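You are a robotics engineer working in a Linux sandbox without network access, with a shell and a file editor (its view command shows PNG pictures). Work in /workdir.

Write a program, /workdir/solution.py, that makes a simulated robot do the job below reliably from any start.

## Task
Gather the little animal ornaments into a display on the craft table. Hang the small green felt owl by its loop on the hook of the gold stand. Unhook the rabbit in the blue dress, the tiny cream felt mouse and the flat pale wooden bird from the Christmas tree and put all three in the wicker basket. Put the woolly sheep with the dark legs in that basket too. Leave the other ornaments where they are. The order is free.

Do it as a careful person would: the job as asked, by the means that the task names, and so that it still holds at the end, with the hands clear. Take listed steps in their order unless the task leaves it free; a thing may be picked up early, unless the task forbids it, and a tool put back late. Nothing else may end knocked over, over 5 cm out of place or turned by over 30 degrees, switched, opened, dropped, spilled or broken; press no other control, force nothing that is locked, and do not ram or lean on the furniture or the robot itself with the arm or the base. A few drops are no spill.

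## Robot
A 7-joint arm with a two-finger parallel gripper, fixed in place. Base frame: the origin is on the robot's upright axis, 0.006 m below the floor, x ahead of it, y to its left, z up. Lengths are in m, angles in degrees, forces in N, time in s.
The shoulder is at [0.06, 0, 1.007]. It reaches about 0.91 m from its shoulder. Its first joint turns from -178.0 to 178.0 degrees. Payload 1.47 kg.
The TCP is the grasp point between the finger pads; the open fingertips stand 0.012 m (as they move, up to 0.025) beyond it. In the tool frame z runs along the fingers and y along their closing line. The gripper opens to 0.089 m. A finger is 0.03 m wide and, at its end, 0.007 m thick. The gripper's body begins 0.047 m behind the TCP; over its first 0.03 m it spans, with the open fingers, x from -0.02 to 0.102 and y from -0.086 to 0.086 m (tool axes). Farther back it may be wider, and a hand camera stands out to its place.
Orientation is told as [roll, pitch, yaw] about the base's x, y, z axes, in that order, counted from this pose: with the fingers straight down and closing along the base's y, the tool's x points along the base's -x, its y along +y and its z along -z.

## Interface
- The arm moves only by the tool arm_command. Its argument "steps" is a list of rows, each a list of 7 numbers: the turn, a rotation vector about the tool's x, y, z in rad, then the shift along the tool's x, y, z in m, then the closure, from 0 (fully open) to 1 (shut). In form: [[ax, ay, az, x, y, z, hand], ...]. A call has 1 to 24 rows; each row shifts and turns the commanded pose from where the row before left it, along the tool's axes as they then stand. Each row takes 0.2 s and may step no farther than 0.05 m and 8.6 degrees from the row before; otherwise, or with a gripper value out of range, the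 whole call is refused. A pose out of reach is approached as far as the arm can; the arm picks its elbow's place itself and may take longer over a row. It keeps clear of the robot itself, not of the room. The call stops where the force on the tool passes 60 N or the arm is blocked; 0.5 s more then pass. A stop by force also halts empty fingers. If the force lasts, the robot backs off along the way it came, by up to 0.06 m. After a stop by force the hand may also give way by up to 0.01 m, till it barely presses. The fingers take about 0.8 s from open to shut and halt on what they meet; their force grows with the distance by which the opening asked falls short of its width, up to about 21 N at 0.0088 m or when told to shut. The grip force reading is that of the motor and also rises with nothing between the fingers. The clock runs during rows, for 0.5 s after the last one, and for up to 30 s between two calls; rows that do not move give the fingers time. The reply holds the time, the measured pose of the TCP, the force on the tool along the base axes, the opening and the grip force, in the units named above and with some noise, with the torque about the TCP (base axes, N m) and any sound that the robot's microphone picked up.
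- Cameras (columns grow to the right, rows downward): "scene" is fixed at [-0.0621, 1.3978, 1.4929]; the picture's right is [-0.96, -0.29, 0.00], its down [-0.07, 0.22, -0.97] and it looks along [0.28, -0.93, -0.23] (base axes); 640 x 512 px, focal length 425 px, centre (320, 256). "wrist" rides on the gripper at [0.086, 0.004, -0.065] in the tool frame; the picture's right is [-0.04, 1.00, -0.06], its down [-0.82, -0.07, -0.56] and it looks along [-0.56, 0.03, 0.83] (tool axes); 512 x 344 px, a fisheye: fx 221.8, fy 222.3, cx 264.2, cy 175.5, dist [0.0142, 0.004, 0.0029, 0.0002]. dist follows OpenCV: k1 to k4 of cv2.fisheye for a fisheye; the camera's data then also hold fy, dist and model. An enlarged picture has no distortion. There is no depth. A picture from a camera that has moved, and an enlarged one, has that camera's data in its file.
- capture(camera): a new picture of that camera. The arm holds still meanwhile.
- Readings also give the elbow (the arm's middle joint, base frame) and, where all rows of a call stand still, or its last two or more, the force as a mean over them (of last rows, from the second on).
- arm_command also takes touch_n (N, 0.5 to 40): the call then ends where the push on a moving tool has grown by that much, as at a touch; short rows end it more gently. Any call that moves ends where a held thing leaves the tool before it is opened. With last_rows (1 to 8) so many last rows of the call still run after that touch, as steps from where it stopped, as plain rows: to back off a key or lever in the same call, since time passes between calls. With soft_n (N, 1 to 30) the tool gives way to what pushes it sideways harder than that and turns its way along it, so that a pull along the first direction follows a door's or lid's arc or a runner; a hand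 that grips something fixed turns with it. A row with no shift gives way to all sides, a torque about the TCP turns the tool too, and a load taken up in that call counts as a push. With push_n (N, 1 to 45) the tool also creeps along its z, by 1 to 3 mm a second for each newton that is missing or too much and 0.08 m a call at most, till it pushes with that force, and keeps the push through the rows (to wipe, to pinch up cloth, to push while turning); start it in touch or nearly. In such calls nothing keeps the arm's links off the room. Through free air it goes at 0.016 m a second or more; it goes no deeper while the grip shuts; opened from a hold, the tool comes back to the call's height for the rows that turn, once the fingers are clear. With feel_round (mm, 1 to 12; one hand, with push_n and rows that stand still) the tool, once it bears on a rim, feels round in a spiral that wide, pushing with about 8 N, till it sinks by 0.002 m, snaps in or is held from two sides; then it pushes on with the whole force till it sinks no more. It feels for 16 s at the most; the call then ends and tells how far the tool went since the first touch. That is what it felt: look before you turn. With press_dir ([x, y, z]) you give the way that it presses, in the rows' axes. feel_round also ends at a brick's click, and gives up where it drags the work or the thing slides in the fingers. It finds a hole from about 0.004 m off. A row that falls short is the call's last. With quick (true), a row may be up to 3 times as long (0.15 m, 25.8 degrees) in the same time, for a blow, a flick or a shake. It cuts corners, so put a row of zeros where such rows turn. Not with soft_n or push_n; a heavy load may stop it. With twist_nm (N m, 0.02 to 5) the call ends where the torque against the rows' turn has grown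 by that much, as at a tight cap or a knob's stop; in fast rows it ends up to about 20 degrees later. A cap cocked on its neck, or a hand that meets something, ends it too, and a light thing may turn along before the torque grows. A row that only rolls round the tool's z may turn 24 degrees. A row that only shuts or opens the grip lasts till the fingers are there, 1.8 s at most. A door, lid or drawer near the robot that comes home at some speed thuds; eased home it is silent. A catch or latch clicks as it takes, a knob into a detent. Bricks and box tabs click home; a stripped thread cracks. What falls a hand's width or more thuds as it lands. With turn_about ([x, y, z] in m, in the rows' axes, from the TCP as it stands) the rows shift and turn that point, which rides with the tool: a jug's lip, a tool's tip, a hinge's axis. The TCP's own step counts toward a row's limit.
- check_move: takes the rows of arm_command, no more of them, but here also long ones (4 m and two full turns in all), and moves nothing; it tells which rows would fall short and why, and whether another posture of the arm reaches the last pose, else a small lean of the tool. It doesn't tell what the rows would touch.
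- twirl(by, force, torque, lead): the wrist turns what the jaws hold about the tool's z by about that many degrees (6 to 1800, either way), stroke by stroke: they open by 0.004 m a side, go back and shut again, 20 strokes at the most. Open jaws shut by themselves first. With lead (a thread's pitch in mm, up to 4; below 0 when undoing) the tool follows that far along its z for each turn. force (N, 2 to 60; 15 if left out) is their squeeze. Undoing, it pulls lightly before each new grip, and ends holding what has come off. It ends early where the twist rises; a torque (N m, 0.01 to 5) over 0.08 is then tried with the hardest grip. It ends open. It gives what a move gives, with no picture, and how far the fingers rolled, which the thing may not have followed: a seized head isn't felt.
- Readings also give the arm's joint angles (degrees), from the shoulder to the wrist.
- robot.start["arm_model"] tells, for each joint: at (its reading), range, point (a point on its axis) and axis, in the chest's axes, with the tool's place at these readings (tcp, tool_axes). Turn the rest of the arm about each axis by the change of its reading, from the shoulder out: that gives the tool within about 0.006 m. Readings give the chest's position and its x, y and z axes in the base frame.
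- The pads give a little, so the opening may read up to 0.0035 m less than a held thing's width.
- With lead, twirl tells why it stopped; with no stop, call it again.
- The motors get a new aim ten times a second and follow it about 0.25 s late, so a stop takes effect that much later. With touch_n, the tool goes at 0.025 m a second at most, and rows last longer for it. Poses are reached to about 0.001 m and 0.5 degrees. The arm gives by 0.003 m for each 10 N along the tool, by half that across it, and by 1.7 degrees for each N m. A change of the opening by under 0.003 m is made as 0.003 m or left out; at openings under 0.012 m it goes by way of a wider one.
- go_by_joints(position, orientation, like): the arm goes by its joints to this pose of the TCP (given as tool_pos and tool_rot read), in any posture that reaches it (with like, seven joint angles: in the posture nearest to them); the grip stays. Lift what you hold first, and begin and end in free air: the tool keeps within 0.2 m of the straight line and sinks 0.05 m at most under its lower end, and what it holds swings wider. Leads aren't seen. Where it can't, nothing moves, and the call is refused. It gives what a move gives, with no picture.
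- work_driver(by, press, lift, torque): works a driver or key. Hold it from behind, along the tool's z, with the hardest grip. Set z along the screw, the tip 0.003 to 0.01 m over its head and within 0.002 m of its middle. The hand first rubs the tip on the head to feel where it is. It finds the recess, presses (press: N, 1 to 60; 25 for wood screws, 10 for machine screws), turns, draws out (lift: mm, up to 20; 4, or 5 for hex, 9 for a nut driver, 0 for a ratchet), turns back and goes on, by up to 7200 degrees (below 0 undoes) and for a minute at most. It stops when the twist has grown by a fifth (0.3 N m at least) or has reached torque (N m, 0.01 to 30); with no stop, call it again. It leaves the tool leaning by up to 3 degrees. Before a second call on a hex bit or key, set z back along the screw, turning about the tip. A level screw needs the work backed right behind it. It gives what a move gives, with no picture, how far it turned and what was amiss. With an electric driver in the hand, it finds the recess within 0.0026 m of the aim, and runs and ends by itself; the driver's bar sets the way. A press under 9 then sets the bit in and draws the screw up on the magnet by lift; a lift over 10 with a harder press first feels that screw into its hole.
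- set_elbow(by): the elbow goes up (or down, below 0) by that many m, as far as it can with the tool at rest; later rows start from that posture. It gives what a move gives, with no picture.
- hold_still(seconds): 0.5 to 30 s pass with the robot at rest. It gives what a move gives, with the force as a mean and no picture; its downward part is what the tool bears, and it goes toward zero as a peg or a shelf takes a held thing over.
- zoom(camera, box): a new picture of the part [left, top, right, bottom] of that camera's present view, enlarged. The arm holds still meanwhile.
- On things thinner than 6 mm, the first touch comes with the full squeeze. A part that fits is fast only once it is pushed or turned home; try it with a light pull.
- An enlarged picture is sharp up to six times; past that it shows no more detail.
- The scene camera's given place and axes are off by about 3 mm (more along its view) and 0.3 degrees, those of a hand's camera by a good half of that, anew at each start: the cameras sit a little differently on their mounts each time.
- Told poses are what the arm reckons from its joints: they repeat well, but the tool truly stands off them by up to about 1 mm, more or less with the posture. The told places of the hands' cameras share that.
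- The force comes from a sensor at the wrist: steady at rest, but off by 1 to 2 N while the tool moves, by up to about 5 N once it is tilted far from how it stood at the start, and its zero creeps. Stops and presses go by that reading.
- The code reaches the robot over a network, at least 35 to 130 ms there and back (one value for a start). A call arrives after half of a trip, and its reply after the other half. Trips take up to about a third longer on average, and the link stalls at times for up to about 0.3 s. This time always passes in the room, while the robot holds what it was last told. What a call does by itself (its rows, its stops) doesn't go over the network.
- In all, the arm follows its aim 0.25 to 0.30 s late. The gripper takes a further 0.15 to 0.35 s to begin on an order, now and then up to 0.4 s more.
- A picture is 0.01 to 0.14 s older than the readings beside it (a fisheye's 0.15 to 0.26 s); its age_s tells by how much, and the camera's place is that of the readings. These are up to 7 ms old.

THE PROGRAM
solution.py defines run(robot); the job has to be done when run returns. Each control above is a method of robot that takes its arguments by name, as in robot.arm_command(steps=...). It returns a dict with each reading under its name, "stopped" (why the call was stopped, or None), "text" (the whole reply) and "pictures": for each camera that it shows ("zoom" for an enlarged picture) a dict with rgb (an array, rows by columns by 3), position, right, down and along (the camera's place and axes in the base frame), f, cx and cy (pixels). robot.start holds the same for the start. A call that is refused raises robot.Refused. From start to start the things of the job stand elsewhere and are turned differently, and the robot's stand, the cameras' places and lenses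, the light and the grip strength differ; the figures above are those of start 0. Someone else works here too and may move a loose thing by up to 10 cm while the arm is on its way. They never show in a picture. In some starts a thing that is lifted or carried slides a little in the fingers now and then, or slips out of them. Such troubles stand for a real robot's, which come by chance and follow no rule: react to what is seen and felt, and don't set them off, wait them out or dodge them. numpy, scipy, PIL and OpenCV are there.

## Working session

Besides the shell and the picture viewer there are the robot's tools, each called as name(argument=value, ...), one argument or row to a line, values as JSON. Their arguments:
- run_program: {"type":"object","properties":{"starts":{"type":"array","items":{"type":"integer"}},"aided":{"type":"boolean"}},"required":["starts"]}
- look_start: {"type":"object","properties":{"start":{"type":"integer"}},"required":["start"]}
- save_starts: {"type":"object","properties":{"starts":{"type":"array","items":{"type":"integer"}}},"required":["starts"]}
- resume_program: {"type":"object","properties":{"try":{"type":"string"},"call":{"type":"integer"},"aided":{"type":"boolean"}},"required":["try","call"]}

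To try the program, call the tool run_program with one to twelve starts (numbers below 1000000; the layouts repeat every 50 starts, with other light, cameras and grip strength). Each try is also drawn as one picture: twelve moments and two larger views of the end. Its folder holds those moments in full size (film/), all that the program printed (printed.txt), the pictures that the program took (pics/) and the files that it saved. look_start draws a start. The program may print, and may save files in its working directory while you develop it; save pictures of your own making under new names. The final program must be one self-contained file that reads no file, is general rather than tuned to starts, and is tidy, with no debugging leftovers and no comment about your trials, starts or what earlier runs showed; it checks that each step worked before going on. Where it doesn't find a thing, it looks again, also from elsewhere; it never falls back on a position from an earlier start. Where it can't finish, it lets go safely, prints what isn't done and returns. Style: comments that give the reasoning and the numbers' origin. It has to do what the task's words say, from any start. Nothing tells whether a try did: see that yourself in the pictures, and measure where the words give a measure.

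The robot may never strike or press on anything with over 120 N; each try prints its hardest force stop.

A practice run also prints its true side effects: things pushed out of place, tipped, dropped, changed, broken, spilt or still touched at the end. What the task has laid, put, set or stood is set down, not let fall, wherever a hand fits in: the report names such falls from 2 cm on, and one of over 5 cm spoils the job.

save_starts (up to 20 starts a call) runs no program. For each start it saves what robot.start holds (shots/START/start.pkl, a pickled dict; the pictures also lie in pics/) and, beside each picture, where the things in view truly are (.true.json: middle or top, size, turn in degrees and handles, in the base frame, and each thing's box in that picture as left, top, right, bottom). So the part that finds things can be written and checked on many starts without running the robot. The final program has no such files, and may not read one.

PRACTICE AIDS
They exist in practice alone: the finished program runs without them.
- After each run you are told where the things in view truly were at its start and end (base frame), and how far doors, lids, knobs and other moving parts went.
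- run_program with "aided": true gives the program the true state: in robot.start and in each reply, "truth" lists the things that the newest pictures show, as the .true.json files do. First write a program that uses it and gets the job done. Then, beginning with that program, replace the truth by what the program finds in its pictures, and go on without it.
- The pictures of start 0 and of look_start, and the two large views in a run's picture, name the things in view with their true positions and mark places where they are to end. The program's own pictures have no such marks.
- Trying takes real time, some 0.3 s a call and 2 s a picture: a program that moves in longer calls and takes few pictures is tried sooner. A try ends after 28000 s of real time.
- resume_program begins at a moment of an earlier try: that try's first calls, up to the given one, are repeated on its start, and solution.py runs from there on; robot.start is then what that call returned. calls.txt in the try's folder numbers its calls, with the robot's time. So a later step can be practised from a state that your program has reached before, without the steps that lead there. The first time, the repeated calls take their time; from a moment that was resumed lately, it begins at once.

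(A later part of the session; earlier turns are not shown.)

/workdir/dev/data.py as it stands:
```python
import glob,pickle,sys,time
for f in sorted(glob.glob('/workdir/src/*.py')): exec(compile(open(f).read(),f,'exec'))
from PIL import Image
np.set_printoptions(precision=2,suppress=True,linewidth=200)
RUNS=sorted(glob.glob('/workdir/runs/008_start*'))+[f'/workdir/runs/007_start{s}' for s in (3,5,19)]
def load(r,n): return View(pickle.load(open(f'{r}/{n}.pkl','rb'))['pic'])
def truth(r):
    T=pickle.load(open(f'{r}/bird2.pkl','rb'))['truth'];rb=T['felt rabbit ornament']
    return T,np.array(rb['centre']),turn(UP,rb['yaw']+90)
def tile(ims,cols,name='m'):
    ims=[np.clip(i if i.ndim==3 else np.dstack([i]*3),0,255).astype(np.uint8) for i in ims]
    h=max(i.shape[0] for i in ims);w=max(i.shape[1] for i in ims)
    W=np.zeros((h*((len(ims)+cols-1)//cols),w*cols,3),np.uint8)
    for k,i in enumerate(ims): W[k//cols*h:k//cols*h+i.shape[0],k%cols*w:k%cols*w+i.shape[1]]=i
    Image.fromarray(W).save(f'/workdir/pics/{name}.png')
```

```bash
cd /workdir; cat src/e_arm.py src/f_room.py src/d_owl.py
```

```text
# ----------------------------------------------------------------------------
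# The arm
# ----------------------------------------------------------------------------

SHOULDER = np.array([0.06, 0, 1.007])
FINGERS_DOWN = np.diag([-1.0, 1, -1])  # the pose from which the robot counts roll, pitch and yaw
REACH = 0.63  # from shoulder to wrist; by the arm's model it is fully stretched at 0.649
WIDEST = 0.089
THINNEST = 2 * MM  # the bird's plate reads over twice that, empty fingers 0
TOUCH = 3.0  # N; the force reading is off by up to 2 N while the tool moves


class Trouble(Exception):
    """A step did not work; the text tells what was seen or felt."""


class Slipped(Trouble):
    """The thing that was carried is no longer between the pads."""


def polar(degrees, radius, height):
    return level(SHOULDER) + radius * heading(degrees) + height * UP


def azimuth(point):
    return bearing(point - SHOULDER)


def radial(point):
    return np.linalg.norm(level(point - SHOULDER), axis=-1)


def aim(yaw, pitch):
    """Tool axes for fingers that point along a bearing, pitched down, with the camera on top."""
    return turn(UP, yaw) @ turn(Y, pitch) @ np.column_stack([UP, -Y, X])


def fingertips(gap):
    """How far the fingertips stand beyond the TCP: they swing on 55 mm links."""
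    return np.sqrt(0.055**2 - (gap / 2 - 0.009)**2) - 0.030


def stretch(position, axes):
    """How far the wrist gets from the shoulder: it sits 0.247 m behind the TCP and 0.076 m off the tool's axis."""
    behind = position - 0.247 * axes[..., 2] - SHOULDER
    along = (behind * axes[..., 2]).sum(-1)
    return np.hypot(along, np.linalg.norm(np.cross(behind, axes[..., 2]), axis=-1) - 0.076)


def within_reach(position, axes, pivot=None):
    """The axes, with the fingers raised (outward, or about a pivot) as far as it takes to get there."""
    pivot = heading(azimuth(position) - 90) if pivot is None else pivot
    leaned = turn(pivot, np.arange(0, 50, 2)) @ axes
    return leaned[np.argmin(np.maximum(stretch(position, leaned), REACH))]


class Arm:
    """Checked moves and aimed pictures."""

    def __init__(self, robot):
        self.robot, self.closure = robot, 0.0
        self.carrying, self.hard_stops = False, 0
        self.way_out = []  # poses that lead back to free air, the nearest last
        self.lenses = {camera: self.picture(camera=camera) for camera in ("wrist", "scene")}
        self.note(robot.start)
        wrist = View(self.lenses["wrist"])
        self.camera = self.axes.T @ (wrist.eye - self.position)
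        self.camera_axes = self.axes.T @ wrist.axes

    def call(self, control, **arguments):
        try:
            return getattr(self.robot, control)(**arguments)
        except self.robot.Refused as refusal:
            raise Trouble(f"{control} was refused: {refusal}") from None

    def note(self, reply):
        """Take over a reply's readings; tell why the call stopped, if it did."""
        self.position = np.array(reply["tool_pos"])
        self.axes = Rotation.from_euler("xyz", reply["tool_rot"], degrees=True).as_matrix() @ FINGERS_DOWN
        self.gap, self.joints = reply["finger_gap"], np.array(reply["joint angles"])
        self.force = np.array(reply["ft_force"])
        if self.carrying and self.gap < THINNEST:
            self.carrying = False
            raise Slipped("it slipped from the fingers")
        return reply["stopped"] or ""

    def follow(self, path, axes, step, touch):
        """Go along path(0..1) while turning to the axes. False if a touch ended the move."""
        spin = Rotation.from_matrix(self.axes.T @ axes).as_rotvec()
        longest = max(distance(path(t), path(t + 0.05)) for t in np.arange(0, 0.99, 0.05)) / 0.05
        count = int(np.ceil(max(longest / step, angle_between(self.axes, axes) / 8, 1)))
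        rows = []
        for i in range(count):
            now = self.axes @ Rotation.from_rotvec(spin * i / count).as_matrix()
            shift = now.T @ (path((i + 1) / count) - path(i / count))
            rows.append([*(spin / count).tolist(), *shift.tolist(), self.closure])
        options = {"touch_n": touch} if touch else {}
        for first in range(0, count, 24):
            stopped = self.note(self.call("arm_command", steps=rows[first:first + 24], **options))
            if "as much as was asked" in stopped:
                return False
            if "left the tool" in stopped:
                # Once the fingers have followed up, their gap tells whether it is gone or has only slid.
                self.wait(1)
                done = min(np.linspace(0, 1, 101), key=lambda t: distance(path(t), self.position))
                miss = self.position - path(done)
                return self.follow(lambda t: path(done + t * (1 - done)) + (1 - t) * miss, axes, step, touch)
            if stopped:
                self.hard_stops += 1
                raise Trouble(stopped)
        # A pose out of reach does not count as a stop.
        if distance(self.position, path(1)) > 6 * MM or angle_between(self.axes, axes) > 3:
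            raise Trouble("the arm fell short of a pose")
        return True

    def move(self, position, axes=None, step=0.04, touch=None):
        """Go in a straight line."""
        start = self.position
        return self.follow(lambda t: start + t * (position - start), self.axes if axes is None else axes,
                           step, touch)

    def feel(self, position, axes=None):
        """Go slowly in a straight line; False if the tool touched something on the way."""
        return self.move(position, axes, step=5 * MM, touch=TOUCH)

    def stroke(self, shift):
        """Go slowly sideways, with the fingertips kept lightly on what they touch."""
        row = [0, 0, 0, *(self.axes.T @ shift / 24).tolist(), self.closure]
        self.note(self.call("arm_command", steps=[row] * 24, push_n=TOUCH))

    def swing(self, position, axes):
        """Go on an arc about the shoulder, which keeps the wrist away from the robot's body."""
        start, end = (np.array([azimuth(p), radial(p), p[2]]) for p in (self.position, position))
        self.follow(lambda t: polar(*(start + t * (end - start))), within_reach(position, axes), 0.04, None)

    def mark_way_out(self):
        self.way_out.append((self.position, self.axes))

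    def back_out(self, keep=0):
        """Go back through the marked poses, all but the first few."""
        while len(self.way_out) > keep:
            self.move(*self.way_out.pop(), step=0.012)

    def grip(self, gap):
        self.carrying = False
        self.closure = float(np.clip(1 - gap / WIDEST, 0, 1))
        self.note(self.call("arm_command", steps=[[0] * 6 + [self.closure]] * 3))

    def take(self):
        """Shut the fingers fully: plush keeps giving, and would work loose from any fixed opening."""
        self.grip(0)
        self.wait(0.5)
        if self.gap < THINNEST:
            raise Trouble("the fingers shut on nothing")
        self.carrying = True

    def let_go(self, gap):
        """Open in stages, so that the squeezed felt does not spring away."""
        for stage in np.linspace(self.gap, gap, 4)[1:]:
            self.grip(stage)

    def wait(self, seconds):
        self.note(self.call("hold_still", seconds=seconds))

    def straighten(self):
        """Bring the elbow up over the shoulder with the tool at rest; long moves let it drift aside."""
        angles = Rotation.from_matrix(self.axes @ FINGERS_DOWN).as_euler("xyz", degrees=True)
        self.note(self.call("go_by_joints", position=self.position.tolist(), orientation=angles.tolist(),
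                            like=[azimuth(self.position), -5, 0, 85, 0, 100, 0]))

    def place_camera(self, eye, axes):
        self.swing(eye - axes @ self.camera, axes)

    def picture(self, box=None, camera="wrist"):
        if box is None:
            return self.call("capture", camera=camera)["pictures"][camera]
        return self.call("zoom", camera=camera, box=[int(edge) for edge in box])["pictures"]["zoom"]

    def close_up(self, point, radius, camera="wrist"):
        """An enlarged picture of what lies within a radius of a point."""
        lens = View(self.lenses[camera])
        if camera == "wrist":
            lens.eye, lens.axes = self.position + self.axes @ self.camera, self.axes @ self.camera_axes
        half = min(lens.pixels(radius, point), 110)  # wider boxes come out with too little detail
        middle = np.clip(lens.project(point), half, lens.size - half)
        return self.picture([*(middle - half), *(middle + half)], camera)


# ----------------------------------------------------------------------------
# Room for the hand
# ----------------------------------------------------------------------------

BASKET_FLOOR, BASKET_RIM = 8 * MM, 0.10  # over the table


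class Animal(NamedTuple):
    """All in mm, as measured on the things."""
    grip: float  # how far from the knot the pads take it
    width: float  # between the pads, unsqueezed
    span: float  # at its widest, as it lies on the table
    balls: list  # its shape, as (place along its length from the knot, radius), from feet to loop


ANIMALS = {
    "sheep": Animal(20, 50, 50, [(-42, 15), (-20, 22), (15, 15)]),
    "mouse": Animal(25, 18, 25, [(-25, 10), (-5, 7), (17, 15)]),
    "bird": Animal(14, 10, 60, [(-19, 22), (17, 16)]),
    "rabbit": Animal(31, 30, 30, [(-118, 10), (-88, 21), (-63, 17), (-33, 12), (-13, 9), (17, 16)]),
    "owl": Animal(26, 30, 30, [(-28, 22), (17, 16)]),
}


def hand_outline(gap):
    """Corners of the fingers, knuckles, body and camera in the tool's frame."""
    knuckles = 0.055 + 0.35 * gap
    return np.vstack([grid([-0.015, 0.015], [-gap / 2 - 0.008, gap / 2 + 0.008], [fingertips(gap)]),
                      grid([-0.02, 0.02], [-knuckles, 0, knuckles], [-0.03, -0.055, -0.077]),
                      grid([-0.04, 0.04], [-0.06, 0, 0.06], [-0.07]),
                      grid([0.05, 0.075, 0.102], [-0.035, 0.035], [-0.047, -0.077])])


def hand_depth(axes, gap):
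    """How far the hand reaches down under the TCP."""
    return -(axes[..., 2, :] @ hand_outline(gap).T).min(-1)


def outside_box(points, halves, corner=0.025):
    """The level distance from a box with rounded corners; negative inside it."""
    beyond = np.abs(points[..., :2]) - halves + corner
    return np.linalg.norm(beyond.clip(0), axis=-1) + beyond.max(-1).clip(None, 0) - corner


def room_in_basket(points):
    """How far points (in the basket's frame) are from its sloping wall, taken a few percent small."""
    halves = [0.095, 0.060] + np.clip(points[..., 2:] / BASKET_RIM, 0, 1) * [0.022, 0.020]
    return np.maximum(-outside_box(points, halves), points[..., 2] - BASKET_RIM)


def basket_frame(basket, table):
    return level(basket.middle) + table * UP, turn(UP, basket.yaw)


def table_grip(place, yaw, either_way, gap, basket, foot):
    """Tool axes to take a lying thing across its length, from above as far as basket, stand and reach allow."""
    rows = grid(np.arange(-165, 181, 15), np.arange(-30, 31, 10), np.arange(-14, 15, 7))
    axes = aim(yaw + rows[:, 0], 90 + rows[:, 1]) @ turn(X, rows[:, 2])
    places = place + hand_depth(axes, gap)[:, None] * UP
    hand = placed(hand_outline(gap), places, axes)
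    origin, R = basket_frame(basket, place[2])
    room = np.minimum(np.maximum(outside_box((hand - origin) @ R, [0.137, 0.1]), hand[..., 2] - place[2] - BASKET_RIM),
                      np.linalg.norm(level(hand - foot.middle), axis=-1) - 0.055).min(1)
    room = np.minimum(room, REACH + 0.012 - stretch(places + 0.05 * UP, axes))
    askew = np.abs(wrap(rows, 180 if either_way else 360)) @ [0.2, 0.1, 0.3]
    roll = np.abs(wrap(yaw + rows[:, 0] - azimuth(place)))
    return axes[np.argmax(np.minimum(room, 0.008) / MM - askew - 0.01 * roll)]


def free_spot(basket, table, taken, balls, gap):
    """The tool pose that lays a thing on the basket's floor, clear of the wall and of what is taken."""
    rows = grid(np.arange(-0.07, 0.071, 0.01), np.arange(-0.04, 0.041, 0.01), [0, 90, 180, 270], [0, 12, 24])
    # The wrist rolls freely for a good quarter turn to either side.
    rows = rows[np.abs(wrap(basket.yaw + rows[:, 2] - azimuth(basket.middle))) <= 100]
    axes = aim(rows[:, 2], 90 - rows[:, 3])
    places = level(rows[:, :3]) + (BASKET_FLOOR + hand_depth(axes, gap))[:, None] * UP
    offsets, radii = balls.T
    middles = placed(np.outer(offsets, X) + [0, 0, 0.008], places, axes)
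    origin, R = basket_frame(basket, table)
    room = np.min([room_in_basket(placed(hand_outline(gap), places, axes)).min(1),
                   (room_in_basket(middles) - radii).min(1) + 4 * MM,
                   REACH + 0.012 - stretch(origin + places @ R.T + BASKET_RIM * UP, R @ axes)], 0)
    covered = np.linalg.norm(middles[:, :, None, :2] - taken[:, :2], axis=-1) < radii[:, None] + 8 * MM
    # Room for the hand comes first. Small things go outward, to leave the middle to the long rabbit.
    merit = (np.minimum(room, 0.012) / MM - 0.15 * covered.any(1).sum(1) - 0.005 * rows[:, 3]**2
             + np.abs(middles[:, :-1, :2].mean(1)) @ [40, 30])
    best = np.argmax(merit)
    return origin + R @ places[best], R @ axes[best]


def taken_floor(view, basket, table):
    """The points of the basket's floor (in its frame) where something brighter and greyer than wicker lies."""
    points = grid(np.arange(-0.11, 0.111, 5 * MM), np.arange(-0.07, 0.071, 5 * MM), [BASKET_FLOOR + 0.01])
    origin, R = basket_frame(basket, table)
    pale = view.sample(view.tones(1.5) @ [1, -1, -2], origin + points @ R.T)
    return points[pale > np.median(pale) + 0.45]  # the weave varies by half as much


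def bare_spot(view, table, foot):
    """The place with the most bare wood around it, within easy reach and two hand's widths from the stand."""
    places = table_places(table, 0.01)
    bare = view.sample(blur(view.wood, 2), places) > 0.8
    spots = places[bare & (radial(places) < 0.68) & (np.linalg.norm(places - foot.middle, axis=1) > 0.2)]
    if not len(spots):
        raise Trouble("no bare spot was seen on the table")
    return spots[np.argmax(KDTree(places[~bare]).query(spots)[0])]


# ----------------------------------------------------------------------------
# Seeing a loop, on the table or in the hand
# ----------------------------------------------------------------------------


class LoopView(View):
    """A picture in which to look for cord.

    With an earlier view from the same fixed camera, only what has changed since is kept.
    """

    def __init__(self, picture, before=None):
        super().__init__(picture)
        self.marks = (self.tones() - (before.tones() if before else 0)) * [1, 2, 2]

    def cord(self, points, directions):
        """Evidence (0..1) for a line that differs from both its sides in the same way."""
        aside = CORD * unit(np.cross(points - self.eye, directions) + 1e-9)
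        middle, left, right = (self.sample(self.marks, points + k * aside) for k in (0, 1, -1))
        return np.tanh(np.sqrt(((middle - left) * (middle - right)).sum(-1).clip(0)) / 0.4)


class Loop(NamedTuple):
    knot: np.ndarray
    axes: np.ndarray
    seen: np.ndarray  # how much of the cord each view shows

    def moved(self, position, axes):
        """The loop in the base frame, if it was told in a frame with this pose."""
        return self._replace(knot=position + axes @ self.knot, axes=axes @ self.axes)

    def relative(self, position, axes):
        """The reverse of `moved`."""
        return self.moved(-axes.T @ position, axes.T)

    def centred(self):
        """The loop (in the tool's frame) once the pads have squared its animal up between them."""
        knot, up = self.knot * [1, 0, 1], unit(self.axes[:, 2] * [1, 0, 1])
        return self._replace(knot=knot, axes=np.column_stack([Y, np.cross(up, Y), up]))


def fit_loop(views, knot, axes, reach, tilts=(0,), rolls=(0,)):
    """A loop near a guess: within a reach (mm, along its own axes), tilted in its plane or rolled."""
    points, directions = along_polyline(LOOP, 3 * MM)

    def pose(rows):
        R = axes @ turn(X, rows[:, 3]) @ turn(Y, rows[:, 4]) @ turn(UP, rows[:, 5])
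        return knot + (LOOP_MIDDLE + rows[:, :3]) @ axes.T - R @ LOOP_MIDDLE, R

    def seen(rows):
        knots, R = pose(rows)
        cord = placed(points, knots, R), placed(directions, 0 * knots, R)
        return np.array([view.cord(*cord).mean(1) for view in views])

    def score(rows):
        # A slight pull to the guess settles what the pictures leave open. Lines beyond the reach
        # belong to the room.
        pull = 0.03 * np.linalg.norm(rows / [0.01, 0.01, 0.01, 30, 30, 90], axis=1)
        return seen(rows).mean(0) - pull - (np.abs(rows[:, :3]) / MM > np.add(reach, 0.5)).any(1)

    rows = grid(*(MM * np.arange(-far, far + 0.1, 1.5) for far in reach), tilts, [0], rolls)
    best, _ = climb(score, rows[np.argsort(-score(rows))[:30]], [1.5 * MM] * 3 + [6] * 3, rounds=14)
    (knot_found,), (axes_found,) = pose(best[None])
    return Loop(knot_found, axes_found, seen(best[None])[:, 0])


def lying_loop(views, thing):
    """The loop of a lying animal, on edge, flat or anywhere between."""
    on_edge = np.column_stack([heading(thing.yaw + 90), UP, heading(thing.yaw)])
    return fit_loop(views, thing.origin, on_edge, (6, 9, 6), rolls=np.arange(-90, 90, 15))
```

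```bash
cd /workdir; cat src/b_tree.py; cat dev/tail.py dev/x9.py dev/t_sieve2.py dev/ed.py dev/lg.sh build.sh
```

```text
# ----------------------------------------------------------------------------
# Seeing the ornaments on the tree
# ----------------------------------------------------------------------------
# Shapes are the things' own dimensions, measured on pictures rectified to scale. An ornament's
# frame has its origin at the knot, where the loop meets the body: z runs up through the loop,
# y across it and x through its opening.

# All ornaments have the same stiff loop, 28 mm wide and 35 mm tall, of 1.8 mm cord.
LOOP = MM * np.array([(0, 0, 0), (0, 14, 12), (0, 12.5, 23), (0, 2, 34), (0, -2, 34),
                      (0, -12.5, 23), (0, -14, 12), (0, 0, 0)])
LOOP_MIDDLE = 17 * MM * UP
CORD = 1.8 * MM

# The round animals as (height, radius) in mm, from head to hem.
PROFILES = {
    "rabbit": [(-27, 7.5), (-34, 11), (-41, 9.5), (-50, 13), (-70, 17.5), (-88, 20.5),
               (-100, 19), (-108, 14)],
    "mouse": [(-3, 5.5), (-8, 5.2), (-13.5, 4), (-18, 5.5), (-28, 7.2), (-33, 5)],
}
# The bird is a plate; its outline as (across, height) in mm, from the knot by tail and beak.
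BIRD_OUTLINE = MM * np.array([(0, 0), (-16, -9), (-29, -30), (14, -29), (32, -14), (15, -12), (0, 0)])


class TreeView(View):
    """A picture of the tree, with maps of what stands out from the needles."""

    def __init__(self, picture):
        super().__init__(picture)
        self.pale = self.stands_out(0)
        cream, blue = (ramp(cv2.morphologyEx(image, cv2.MORPH_OPEN, np.ones((3, 3))), 0.35, 0.7)
                       for image in (self.pale, self.stands_out(2)))
        self.solid = {"mouse": cream, "bird": cream, "rabbit": blue}

    def stands_out(self, channel):
        """How far red (0) or blue (2) rises over that of the needles, which fill most of the picture.

        Brightness counts as well as hue, since overexposure may bleach the ornaments' own colours.
        """
        rgb = blur(self.rgb, 0.7)
        own, green = rgb[..., channel], rgb[..., 1]
        needles = own < np.percentile(own, 70)
        rise = own + 1.5 * np.minimum(own - green * own[needles].mean() / green[needles].mean(), 20)
        rise = np.where(own > 235, np.maximum(rise, own), rise)
        dull, bright = np.percentile(rise, [40, 99])
        return (rise - dull) / (bright - dull)


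def foliage_bearing(view):
    """The mean bearing of the needles around eye level: nothing else is so dark, coarse and green."""
    brightness, redness, _ = np.moveaxis(view.tones(), -1, 0)
    coarseness = blur(np.abs(brightness - blur(brightness, 2)), 4)
    rays = grid(bearing(view.axes[:, 2]) + np.arange(-50, 51), np.linspace(-0.35, 0.1, 20))
    points = view.eye + heading(rays[:, 0]) + rays[:, 1:] * UP
    brightness, redness, coarseness = (view.sample(blur(m, 2), points) for m in (brightness, redness, coarseness))
    # The brightest things in view, walls or window, tell what white looks like.
    white = brightness > np.percentile(brightness, 90)
    needles = ((brightness < brightness[white].mean() - 0.4) & (redness < np.median(redness[white]) + 0.02)
               & (coarseness > 0.025))
    return float(np.median(rays[needles, 0])) if needles.mean() > 0.05 else None


def line_contrast(view, image, points, directions, thickness):
    """How much an image is higher on a thin line than on the higher of its two sides."""
    aside = 1.1 * thickness * unit(np.cross(points - view.eye, directions) + 1e-9)
    beside = np.maximum(view.sample(image, points + aside), view.sample(image, points - aside))
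    return view.sample(image, points) - beside


def hanging_loop_score(views, knots, yaws):
    """Evidence for a loop over each knot. Needles hide its top, so only the lower part counts."""
    points, directions = along_polyline(LOOP, 3 * MM)
    lower = (points[:, 2] > 2 * MM) & (points[:, 2] < 23 * MM)
    R = turn(UP, yaws)
    points, directions = placed(points[lower], knots, R), placed(directions[lower], 0 * knots, R)
    return np.mean([ramp(line_contrast(v, v.pale, points, directions, CORD), 0, 0.35).mean(1)
                    for v in views], 0)


def outline_samples(kind):
    """Points (across, height) just inside and just outside an ornament's outline."""
    if kind == "bird":
        edge, directions = along_polyline(BIRD_OUTLINE, 7 * MM)
        middle = edge.mean(0)
        inside = np.vstack([middle + 0.8 * (edge - middle), middle + 0.4 * (edge[::3] - middle)])
        return inside, edge + 5 * MM * directions[:, ::-1] * [1, -1]
    heights, radii = MM * np.array(PROFILES[kind][::-1]).T
    h = np.linspace(heights[0], heights[-1], 10)
    r = np.interp(h, heights, radii)
    margin = 2 * MM + 0.15 * radii.max()
    inside = np.vstack([np.column_stack([k * r, h]) for k in (-0.75, 0, 0.75)])
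    outside = np.vstack([np.column_stack([k * (r + margin), h]) for k in (-1, 1)])
    # Nothing hangs under the feet, which reach a fifth of the body's length below the hem.
    under = [(k * radii[0], 1.25 * heights[0]) for k in (-1, -0.3, 0.3, 1)]
    return inside, np.vstack([outside, under])


def body_score(views, kind, knots, yaws=None):
    """Pale inside the outline in every view and dark around it: 1 at best.

    The round animals show every view the same outline; the bird's plate faces along its yaw.
    """
    inside, outside = outline_samples(kind)
    filled, around = [], []
    for view in views:
        across = heading(yaws + 90) if kind == "bird" else unit(np.cross(knots - view.eye, UP))
        for samples, values in ((inside, filled), (outside, around)):
            points = knots[:, None] + samples[:, :1] * across[:, None] + samples[:, 1:] * UP
            values.append(view.sample(view.solid[kind], points))
    # The two worst views count: a thin plate may be missed by the one that sees it edge on.
    return np.sort(filled, 0)[:2].mean((0, 2)) - np.mean(around, (0, 2))


class Hanging:
    """An ornament on its twig, fitted near a guess at its knot."""

    def __init__(self, views, kind, knot, reach):
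        self.kind = kind
        yaws = np.arange(0.0, 360, 15)

        def body(rows):
            return body_score(views, kind, rows[:, :3], rows[:, 3])

        def loop(rows):
            return hanging_loop_score(views, rows[:, :3], rows[:, 4])

        # The body's broad peak leads to the loop's sharp one.
        rough, _ = climb(body, [[*knot, yaw] for yaw in yaws], [reach] * 3 + [10], rounds=6)
        steps = MM * np.arange(-6, 6.1, 1.5)
        rows = np.append(rough, 0) + grid(steps, steps, steps[1:-1], [0], yaws[:12])
        rows = rows[np.argsort(-loop(rows))[:300]]
        rows = rows[np.argsort(-loop(rows) - body(rows))[:8]]
        best, _ = climb(lambda r: body(r) + loop(r), rows, [1.5 * MM] * 3 + [8, 8], rounds=6)
        self.knot, self.plate_yaw, self.loop_yaw = best[:3], best[3], best[4]
        self.body, self.loop = float(body(best[None])[0]), float(loop(best[None])[0])


def pale_places(views, kind, middle):
    """Points within 0.25 m of a place that have an ornament's colour in every view."""
    steps = np.arange(-0.25, 0.25, 4 * MM, dtype=np.float32)
    places = grid(steps, steps, steps) + middle.astype(np.float32)
    for view in views:
        # A wall or a window is pale too, but has no needles near it. The map is widened so
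        # that nothing thin falls between the points.
        pale = cv2.dilate(view.solid[kind] * (blur(view.solid[kind], 20) < 0.9), np.ones((3, 5)))
        if len(places):
            places = places[view.sample(pale, places) > 0.5]
    return places


def hanging_candidates(views, kind, middle):
    """The likeliest ornaments of a kind around a place, best first."""
    places = pale_places(views, kind, middle)
    if not len(places):
        return []
    knots = places - outline_samples(kind)[0][:, 1].mean() * UP
    scores = np.full(len(knots), -np.inf)
    for part in np.array_split(np.arange(len(knots)), len(knots) // 5000 + 1):
        for yaw in np.arange(0.0, 360, 15) if kind == "bird" else [0.0]:
            tried = body_score(views, kind, knots[part], np.full(len(part), yaw))
            scores[part] = np.maximum(scores[part], tried)
    fits = [Hanging(views, kind, knots[i], 4 * MM) for i in best_apart(knots, scores, 0.025, 6)]
    # A loop tells an ornament from a gap in the needles, but a clear one no better than a faint one.
    return sorted(fits, key=lambda fit: -fit.body - 0.3 * min(fit.loop, 0.45))


# ---- development only ----
import sys as _sys, pickle as _pickle, traceback as _tb
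np.set_printoptions(precision=3, suppress=True, linewidth=200)
_T = {}
_NAMES = dict(owl='felt owl ornament', sheep='felt sheep ornament', basket='wicker basket', foot='ornament display stand', mouse='felt mouse ornament', rabbit='felt rabbit ornament', bird='wooden bird ornament')
class _Spy:
    def __init__(s, robot):
        s.r = robot; s.start = robot.start; s.Refused = robot.Refused; s.n = 0; s.see(robot.start)
    def see(s, r):
        t = r.get('truth')
        if r.get('tool_pos') is not None: s.last = r
        for x in (t['things'] if isinstance(t, dict) else t or []): _T[x['name']] = x
    def __getattr__(s, name):
        def call(**kw):
            s.n += 1
            st = [f for f in _tb.extract_stack() if f.name not in ('call', 'wait', 'back_out', 'let_go', 'follow', 'move', 'feel', 'swing', 'grip', 'picture', 'close_up', 'place_camera', '<lambda>', '<dictcomp>', '<listcomp>')][-1]
            r = getattr(s.r, name)(**kw); s.see(r)
            if name in ('capture', 'zoom'):
                pic = r['pictures']['zoom' if name == 'zoom' else kw['camera']]
                _pickle.dump(dict(pic=pic, truth=_T, p=s.last['tool_pos'], rot=s.last['tool_rot'], gap=s.last['finger_gap']), open(f"{s.n:03d}_{st.name}_{kw['camera'][0]}.pkl", 'wb'))
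            else:
                extra = [l for l in r['text'].split('\n') if l.split(':')[0] not in ('t', 'tool_pos', 'tool_rot', 'ft_force', 'ft_torque', 'finger_gap', 'grip_force', 'joint angles', 'elbow', 'chest position', 'chest axes', 'mean force', "joints allow a turn about the tool's z of")]
                _log(s.n, f'{st.name}:{st.lineno}', 't%.0f' % r['t'], np.array(r['tool_pos']), np.array(r['joint angles']).round().astype(int), np.array(r['ft_force']).round(1), r['finger_gap'], r['grip_force'], *[e.replace('the force on the tool changed by as much as was asked', 'TOUCH') for e in extra])
            return r
        return call
def _log(*a): _print(*a, file=_LOG)
_print = print
def print(*a):
    _log('PRINT', *a)
    if len(a) == 1: _print(str(a[0])[:150])
def _watch(cls):
    init = cls.__init__
    def wrapped(self, *a, **k):
        init(self, *a, **k)
        if not any(f.name.endswith('_candidates') for f in _tb.extract_stack()): _show(self)
    cls.__init__ = wrapped
def _show(f, tag=''): _log('   FIT', type(f).__name__, tag, *[f'{k}={round(float(v), 2) if isinstance(v, (float, np.floating)) else v}' for k, v in (f._asdict() if hasattr(f, '_asdict') else vars(f)).items() if np.size(v) <= 3 and not isinstance(v, list)])
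for _n in ('Hanging', 'Stand'):
    if _n in globals(): _watch(globals()[_n])
def _cands(fn):
    def wrapped_candidates(*a, **k):
        c = fn(*a, **k)
        for f in c[:2]: _show(f, f'{a[1] if isinstance(a[1], str) else "far"}/{len(a[0])}')
        return c
    return wrapped_candidates
lying_candidates = _cands(lying_candidates); hanging_candidates = _cands(hanging_candidates)
def _fits(fn):
    def wrapped(*a, **k):
        c = fn(*a, **k)
        if not any(f.name.endswith('_candidates') for f in _tb.extract_stack()):
            _show(*((c[0], f'fit:{a[1]}/{len(a[0])}') if isinstance(c, list) else (c, _tb.extract_stack()[-2].name)))
        return c
    return wrapped
fit_lying = _fits(fit_lying); fit_loop = _fits(fit_loop)
_run = run
def run(robot):
    global _LOG
    _LOG = open('log.txt', 'w', buffering=1)
    try: _run(_Spy(robot))
    except Exception: _log(_tb.format_exc()); _print(_tb.format_exc()[-300:])

def _run(robot):
    job = Job(robot); job.get_bearings(); job.survey_table(); arm = job.arm
    rnd = np.random.default_rng(int(abs(robot.start['tool_pos'][0]) * 1e4))
    for k, kind in enumerate(('mouse', 'bird', 'rabbit')):
        try:
            job.unhook(job.find_hanging(kind)); job.to_table()
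            arm.swing(job.hub(), aim(azimuth(job.hub()), 60))
            spot = bare_spot(TableView(arm.picture()), job.table) + rnd.uniform(0.09, 0.13) * UP
            arm.swing(spot + 0.05 * UP, aim(azimuth(spot) + rnd.uniform(-60, 60), rnd.uniform(70, 90)))
            arm.move(spot)
            arm.grip(0.06); arm.wait(2); arm.closure = 0.0
            print(f'{kind} dropped at {spot}')
            job.to_table()
        except Trouble as e:
            print('trouble ' + str(e)); job.recover()
    job.survey_table()
    def mouse(m): arm.close_up(m, 0.12)
    def bird(m): arm.close_up(m, 0.12)
    def rabbit(m): arm.close_up(m, 0.12)
    for f in mouse, bird, rabbit:
        middle = np.array(_T[_NAMES[f.__name__]]['centre'])
        if abs(middle[2] - job.table) > 0.1: continue
        out = azimuth(middle)
        over = polar(out, min(radial(middle), radial(job.foot.middle) - 0.15), job.table + 0.24)
        for aside in (0.07, -0.04):
            arm.place_camera(over + aside * heading(out + 90), aim(out, 72))
            f(middle)
from t_sieve import *
import collections
if len(sys.argv)>1: exec(open('/workdir/dev/src_v2/c_table.py').read())
R=collections.defaultdict(list)
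for name,pics,table,P in cases():
    if name.endswith('/0') and not name.startswith(('025','029')): continue
    V=[TableView(p) for p in pics]
    for kind,p in P.items():
        if kind=='basket' and not name.endswith('/0'): continue
        C=lying_candidates(V,kind,table)
        true=[f for f in C if distance(level(f.middle),level(p))<0.045];false=[f.likeness for f in C if all(distance(level(f.middle),level(q))>0.045 for k,q in P.items() if k!='basket' or kind=='basket')]
        R[kind].append((round(true[0].likeness,2) if true else 0,round(max(false+[0]),2),name, int(1000*distance(level(true[0].middle),level(p))) if true else 0))
for k,v in R.items():
    v.sort();print(k,len(v),'median',v[len(v)//2][0],'false max',sorted(x[1] for x in v)[-3:],'worst',v[:7], 'err',np.percentile([x[3] for x in v],[50,100]))
def sub(f,*pairs):
    p='/workdir/src/'+f+'.py';s=open(p).read()
    for a,b in zip(pairs[::2],pairs[1::2]):
        assert s.count(a)==1,(s.count(a),a)
        s=s.replace(a,b)
    open(p,'w').write(s)
sed -e 's/; the commanded pose now lies.*//' -e 's/stopped in row/row/' -e 's/  */ /g' /workdir/runs/$1/log.txt | grep -v '^ [ F]*\(File\|~\|self\|\^\)'
cd /workdir; cat src/*.py > solution.py; [ "$1" = final ] || cat dev/tail.py $2 >> solution.py; python3 -c "import solution"; wc -l solution.py
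```

```bash
cd /workdir/dev; cat t_sieve.py; cat pk.py; ls ../runs | tail -20; ls ../runs/031_start116 | head -100
```

```text
from data import *
import os
N=dict(mouse='felt mouse ornament', rabbit='felt rabbit ornament', bird='wooden bird ornament',owl='felt owl ornament',sheep='felt sheep ornament',basket='wicker basket')
def cases(pats=('019*','02[0-5]*','029*','031_start116','031_start102')):
    for pat in pats:
      for r in sorted(glob.glob('/workdir/runs/'+pat)):
        fs=sorted(glob.glob(r+'/*survey_table_w.pkl'))
        if r[-12:] in ('025_start107','025_start116'): continue
        for i in range(0,min(len(fs)-3,16),4):
            D=[pickle.load(open(f,'rb')) for f in fs[i:i+4]];T=D[-1]['truth']
            if '031_' in r:
                if i==0: continue
                P,table=({'sheep':[0.336,0.382,0.766],'basket':[.227,.517,.803]},0.752) if '116' in r else ({'owl':[0.295,0.37,0.782],'basket':[.161,.475,.817]},0.766)
            else:
                if N['basket'] not in T: continue
                table=T[N['basket']]['centre'][2]-0.051;b=T[N['basket']]
                P={k:T[n]['centre'] for k,n in N.items() if n in T and abs(T[n]['centre'][2]-table-0.02)<0.04 and (k=='basket' or outside_box((np.array(T[n]['centre'])-b['centre'])@turn(UP,b['yaw']),[.11,.075])>0)}
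            yield r[-12:]+f'/{i//4}',[d['pic'] for d in D],table,{k:np.array(v) for k,v in P.items()}
if __name__=='__main__':
    ims=[]
    for name,pics,table,P in cases(('031_start116','031_start102')):
        V=[TableView(p) for p in pics];kind=list(P)[0]
        f=fit_lying(V,kind,P[kind],0.012)[0]
        print(name,kind,round(f.likeness,2),f.middle-P[kind],[round(fit_lying([v],kind,f.middle,0.003)[0].likeness,2) for v in V])
        g=np.linspace(-.08,.08,160); Q=(grid(g,g,[0])+P[kind]).reshape(160,160,3)
        for v in V[1:]: ims.append(np.hstack([v.sample(v.rgb,Q),128+600*v.sample(v.tint,Q)[...,:3],np.dstack([255*v.sample(v.wood,Q)]*3),np.dstack([60-700*v.sample(v.tint,Q)[...,1:3].sum(-1)]*3)]))
    tile(ims,3)
from data import *
# usage: pk.py cols size globs...
ims=[];n=int(sys.argv[2])
for g in sys.argv[3:]:
    for f in sorted(glob.glob('/workdir/runs/'+g+'*.pkl')):
        im=np.array(pickle.load(open(f,'rb'))['pic']['rgb'])
        k=n/max(im.shape[:2]);im=cv2.resize(im,None,fx=k,fy=k,interpolation=cv2.INTER_AREA)
        cv2.putText(im,f.split('_start')[1][:-4],(2,12),0,0.42,(255,255,0),1);ims.append(im)
tile(ims,int(sys.argv[1]))
028_start117
029_start107
029_start111
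029_start116
029_start118
029_start120
029_start122
030_start117
031_start102
031_start103
031_start105
031_start107
031_start108
031_start110
031_start111
031_start112
031_start116
031_start117
031_start118
031_start119
001___init___w.pkl
002___init___s.pkl
008_get_bearings_w.pkl
012_survey_table_w.pkl
014_survey_table_w.pkl
016_survey_table_w.pkl
018_survey_table_w.pkl
020_look_at_basket_w.pkl
022_look_at_animal_w.pkl
024_look_at_animal_w.pkl
026_pick_up_w.pkl
045_look_at_basket_w.pkl
051_survey_table_w.pkl
053_survey_table_w.pkl
055_survey_table_w.pkl
057_survey_table_w.pkl
059_look_at_basket_w.pkl
061_look_at_animal_w.pkl
063_look_at_animal_w.pkl
065_look_at_animal_w.pkl
067_look_at_animal_w.pkl
071_survey_table_w.pkl
073_survey_table_w.pkl
075_survey_table_w.pkl
077_survey_table_w.pkl
079_look_at_animal_w.pkl
081_look_at_animal_w.pkl
083_look_at_animal_w.pkl
085_look_at_animal_w.pkl
091_survey_table_w.pkl
093_survey_table_w.pkl
095_survey_table_w.pkl
097_survey_table_w.pkl
099_look_at_basket_w.pkl
101_look_at_animal_w.pkl
103_look_at_animal_w.pkl
105_look_at_animal_w.pkl
107_look_at_animal_w.pkl
111_survey_table_w.pkl
113_survey_table_w.pkl
115_survey_table_w.pkl
117_survey_table_w.pkl
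119_look_at_animal_w.pkl
121_look_at_animal_w.pkl
123_look_at_animal_w.pkl
125_look_at_animal_w.pkl
131_survey_table_w.pkl
133_survey_table_w.pkl
135_survey_table_w.pkl
137_survey_table_w.pkl
139_look_at_basket_w.pkl
141_look_at_animal_w.pkl
143_look_at_animal_w.pkl
145_look_at_animal_w.pkl
147_look_at_animal_w.pkl
151_survey_table_w.pkl
153_survey_table_w.pkl
155_survey_table_w.pkl
157_survey_table_w.pkl
159_look_at_animal_w.pkl
161_look_at_animal_w.pkl
163_look_at_animal_w.pkl
165_look_at_animal_w.pkl
171_survey_table_w.pkl
173_survey_table_w.pkl
175_survey_table_w.pkl
177_survey_table_w.pkl
179_look_at_basket_w.pkl
181_look_at_animal_w.pkl
183_look_at_animal_w.pkl
185_look_at_animal_w.pkl
187_look_at_animal_w.pkl
191_survey_table_w.pkl
193_survey_table_w.pkl
195_survey_table_w.pkl
197_survey_table_w.pkl
199_look_at_animal_w.pkl
201_look_at_animal_w.pkl
203_look_at_animal_w.pkl
205_look_at_animal_w.pkl
212_survey_tree_w.pkl
214_survey_tree_w.pkl
216_survey_tree_w.pkl
218_survey_tree_w.pkl
220_survey_tree_w.pkl
222_survey_tree_w.pkl
224_survey_tree_w.pkl
227_find_hanging_w.pkl
229_find_hanging_w.pkl
231_find_hanging_w.pkl
260_survey_table_w.pkl
262_survey_table_w.pkl
264_survey_table_w.pkl
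266_survey_table_w.pkl
268_look_at_basket_w.pkl
279_look_at_basket_w.pkl
285_find_hanging_w.pkl
287_find_hanging_w.pkl
289_find_hanging_w.pkl
316_look_at_basket_w.pkl
```

```bash
cd /workdir/dev; python3 pk.py 4 480 '031_start116/05[1357]' '031_start116/059' '031_start116/06[1357]'; ls ../runs/031_start102 | grep survey_table | head -12
```

```text
012_survey_table_w.pkl
014_survey_table_w.pkl
016_survey_table_w.pkl
018_survey_table_w.pkl
247_survey_table_w.pkl
249_survey_table_w.pkl
251_survey_table_w.pkl
253_survey_table_w.pkl
272_survey_table_w.pkl
274_survey_table_w.pkl
276_survey_table_w.pkl
278_survey_table_w.pkl
```

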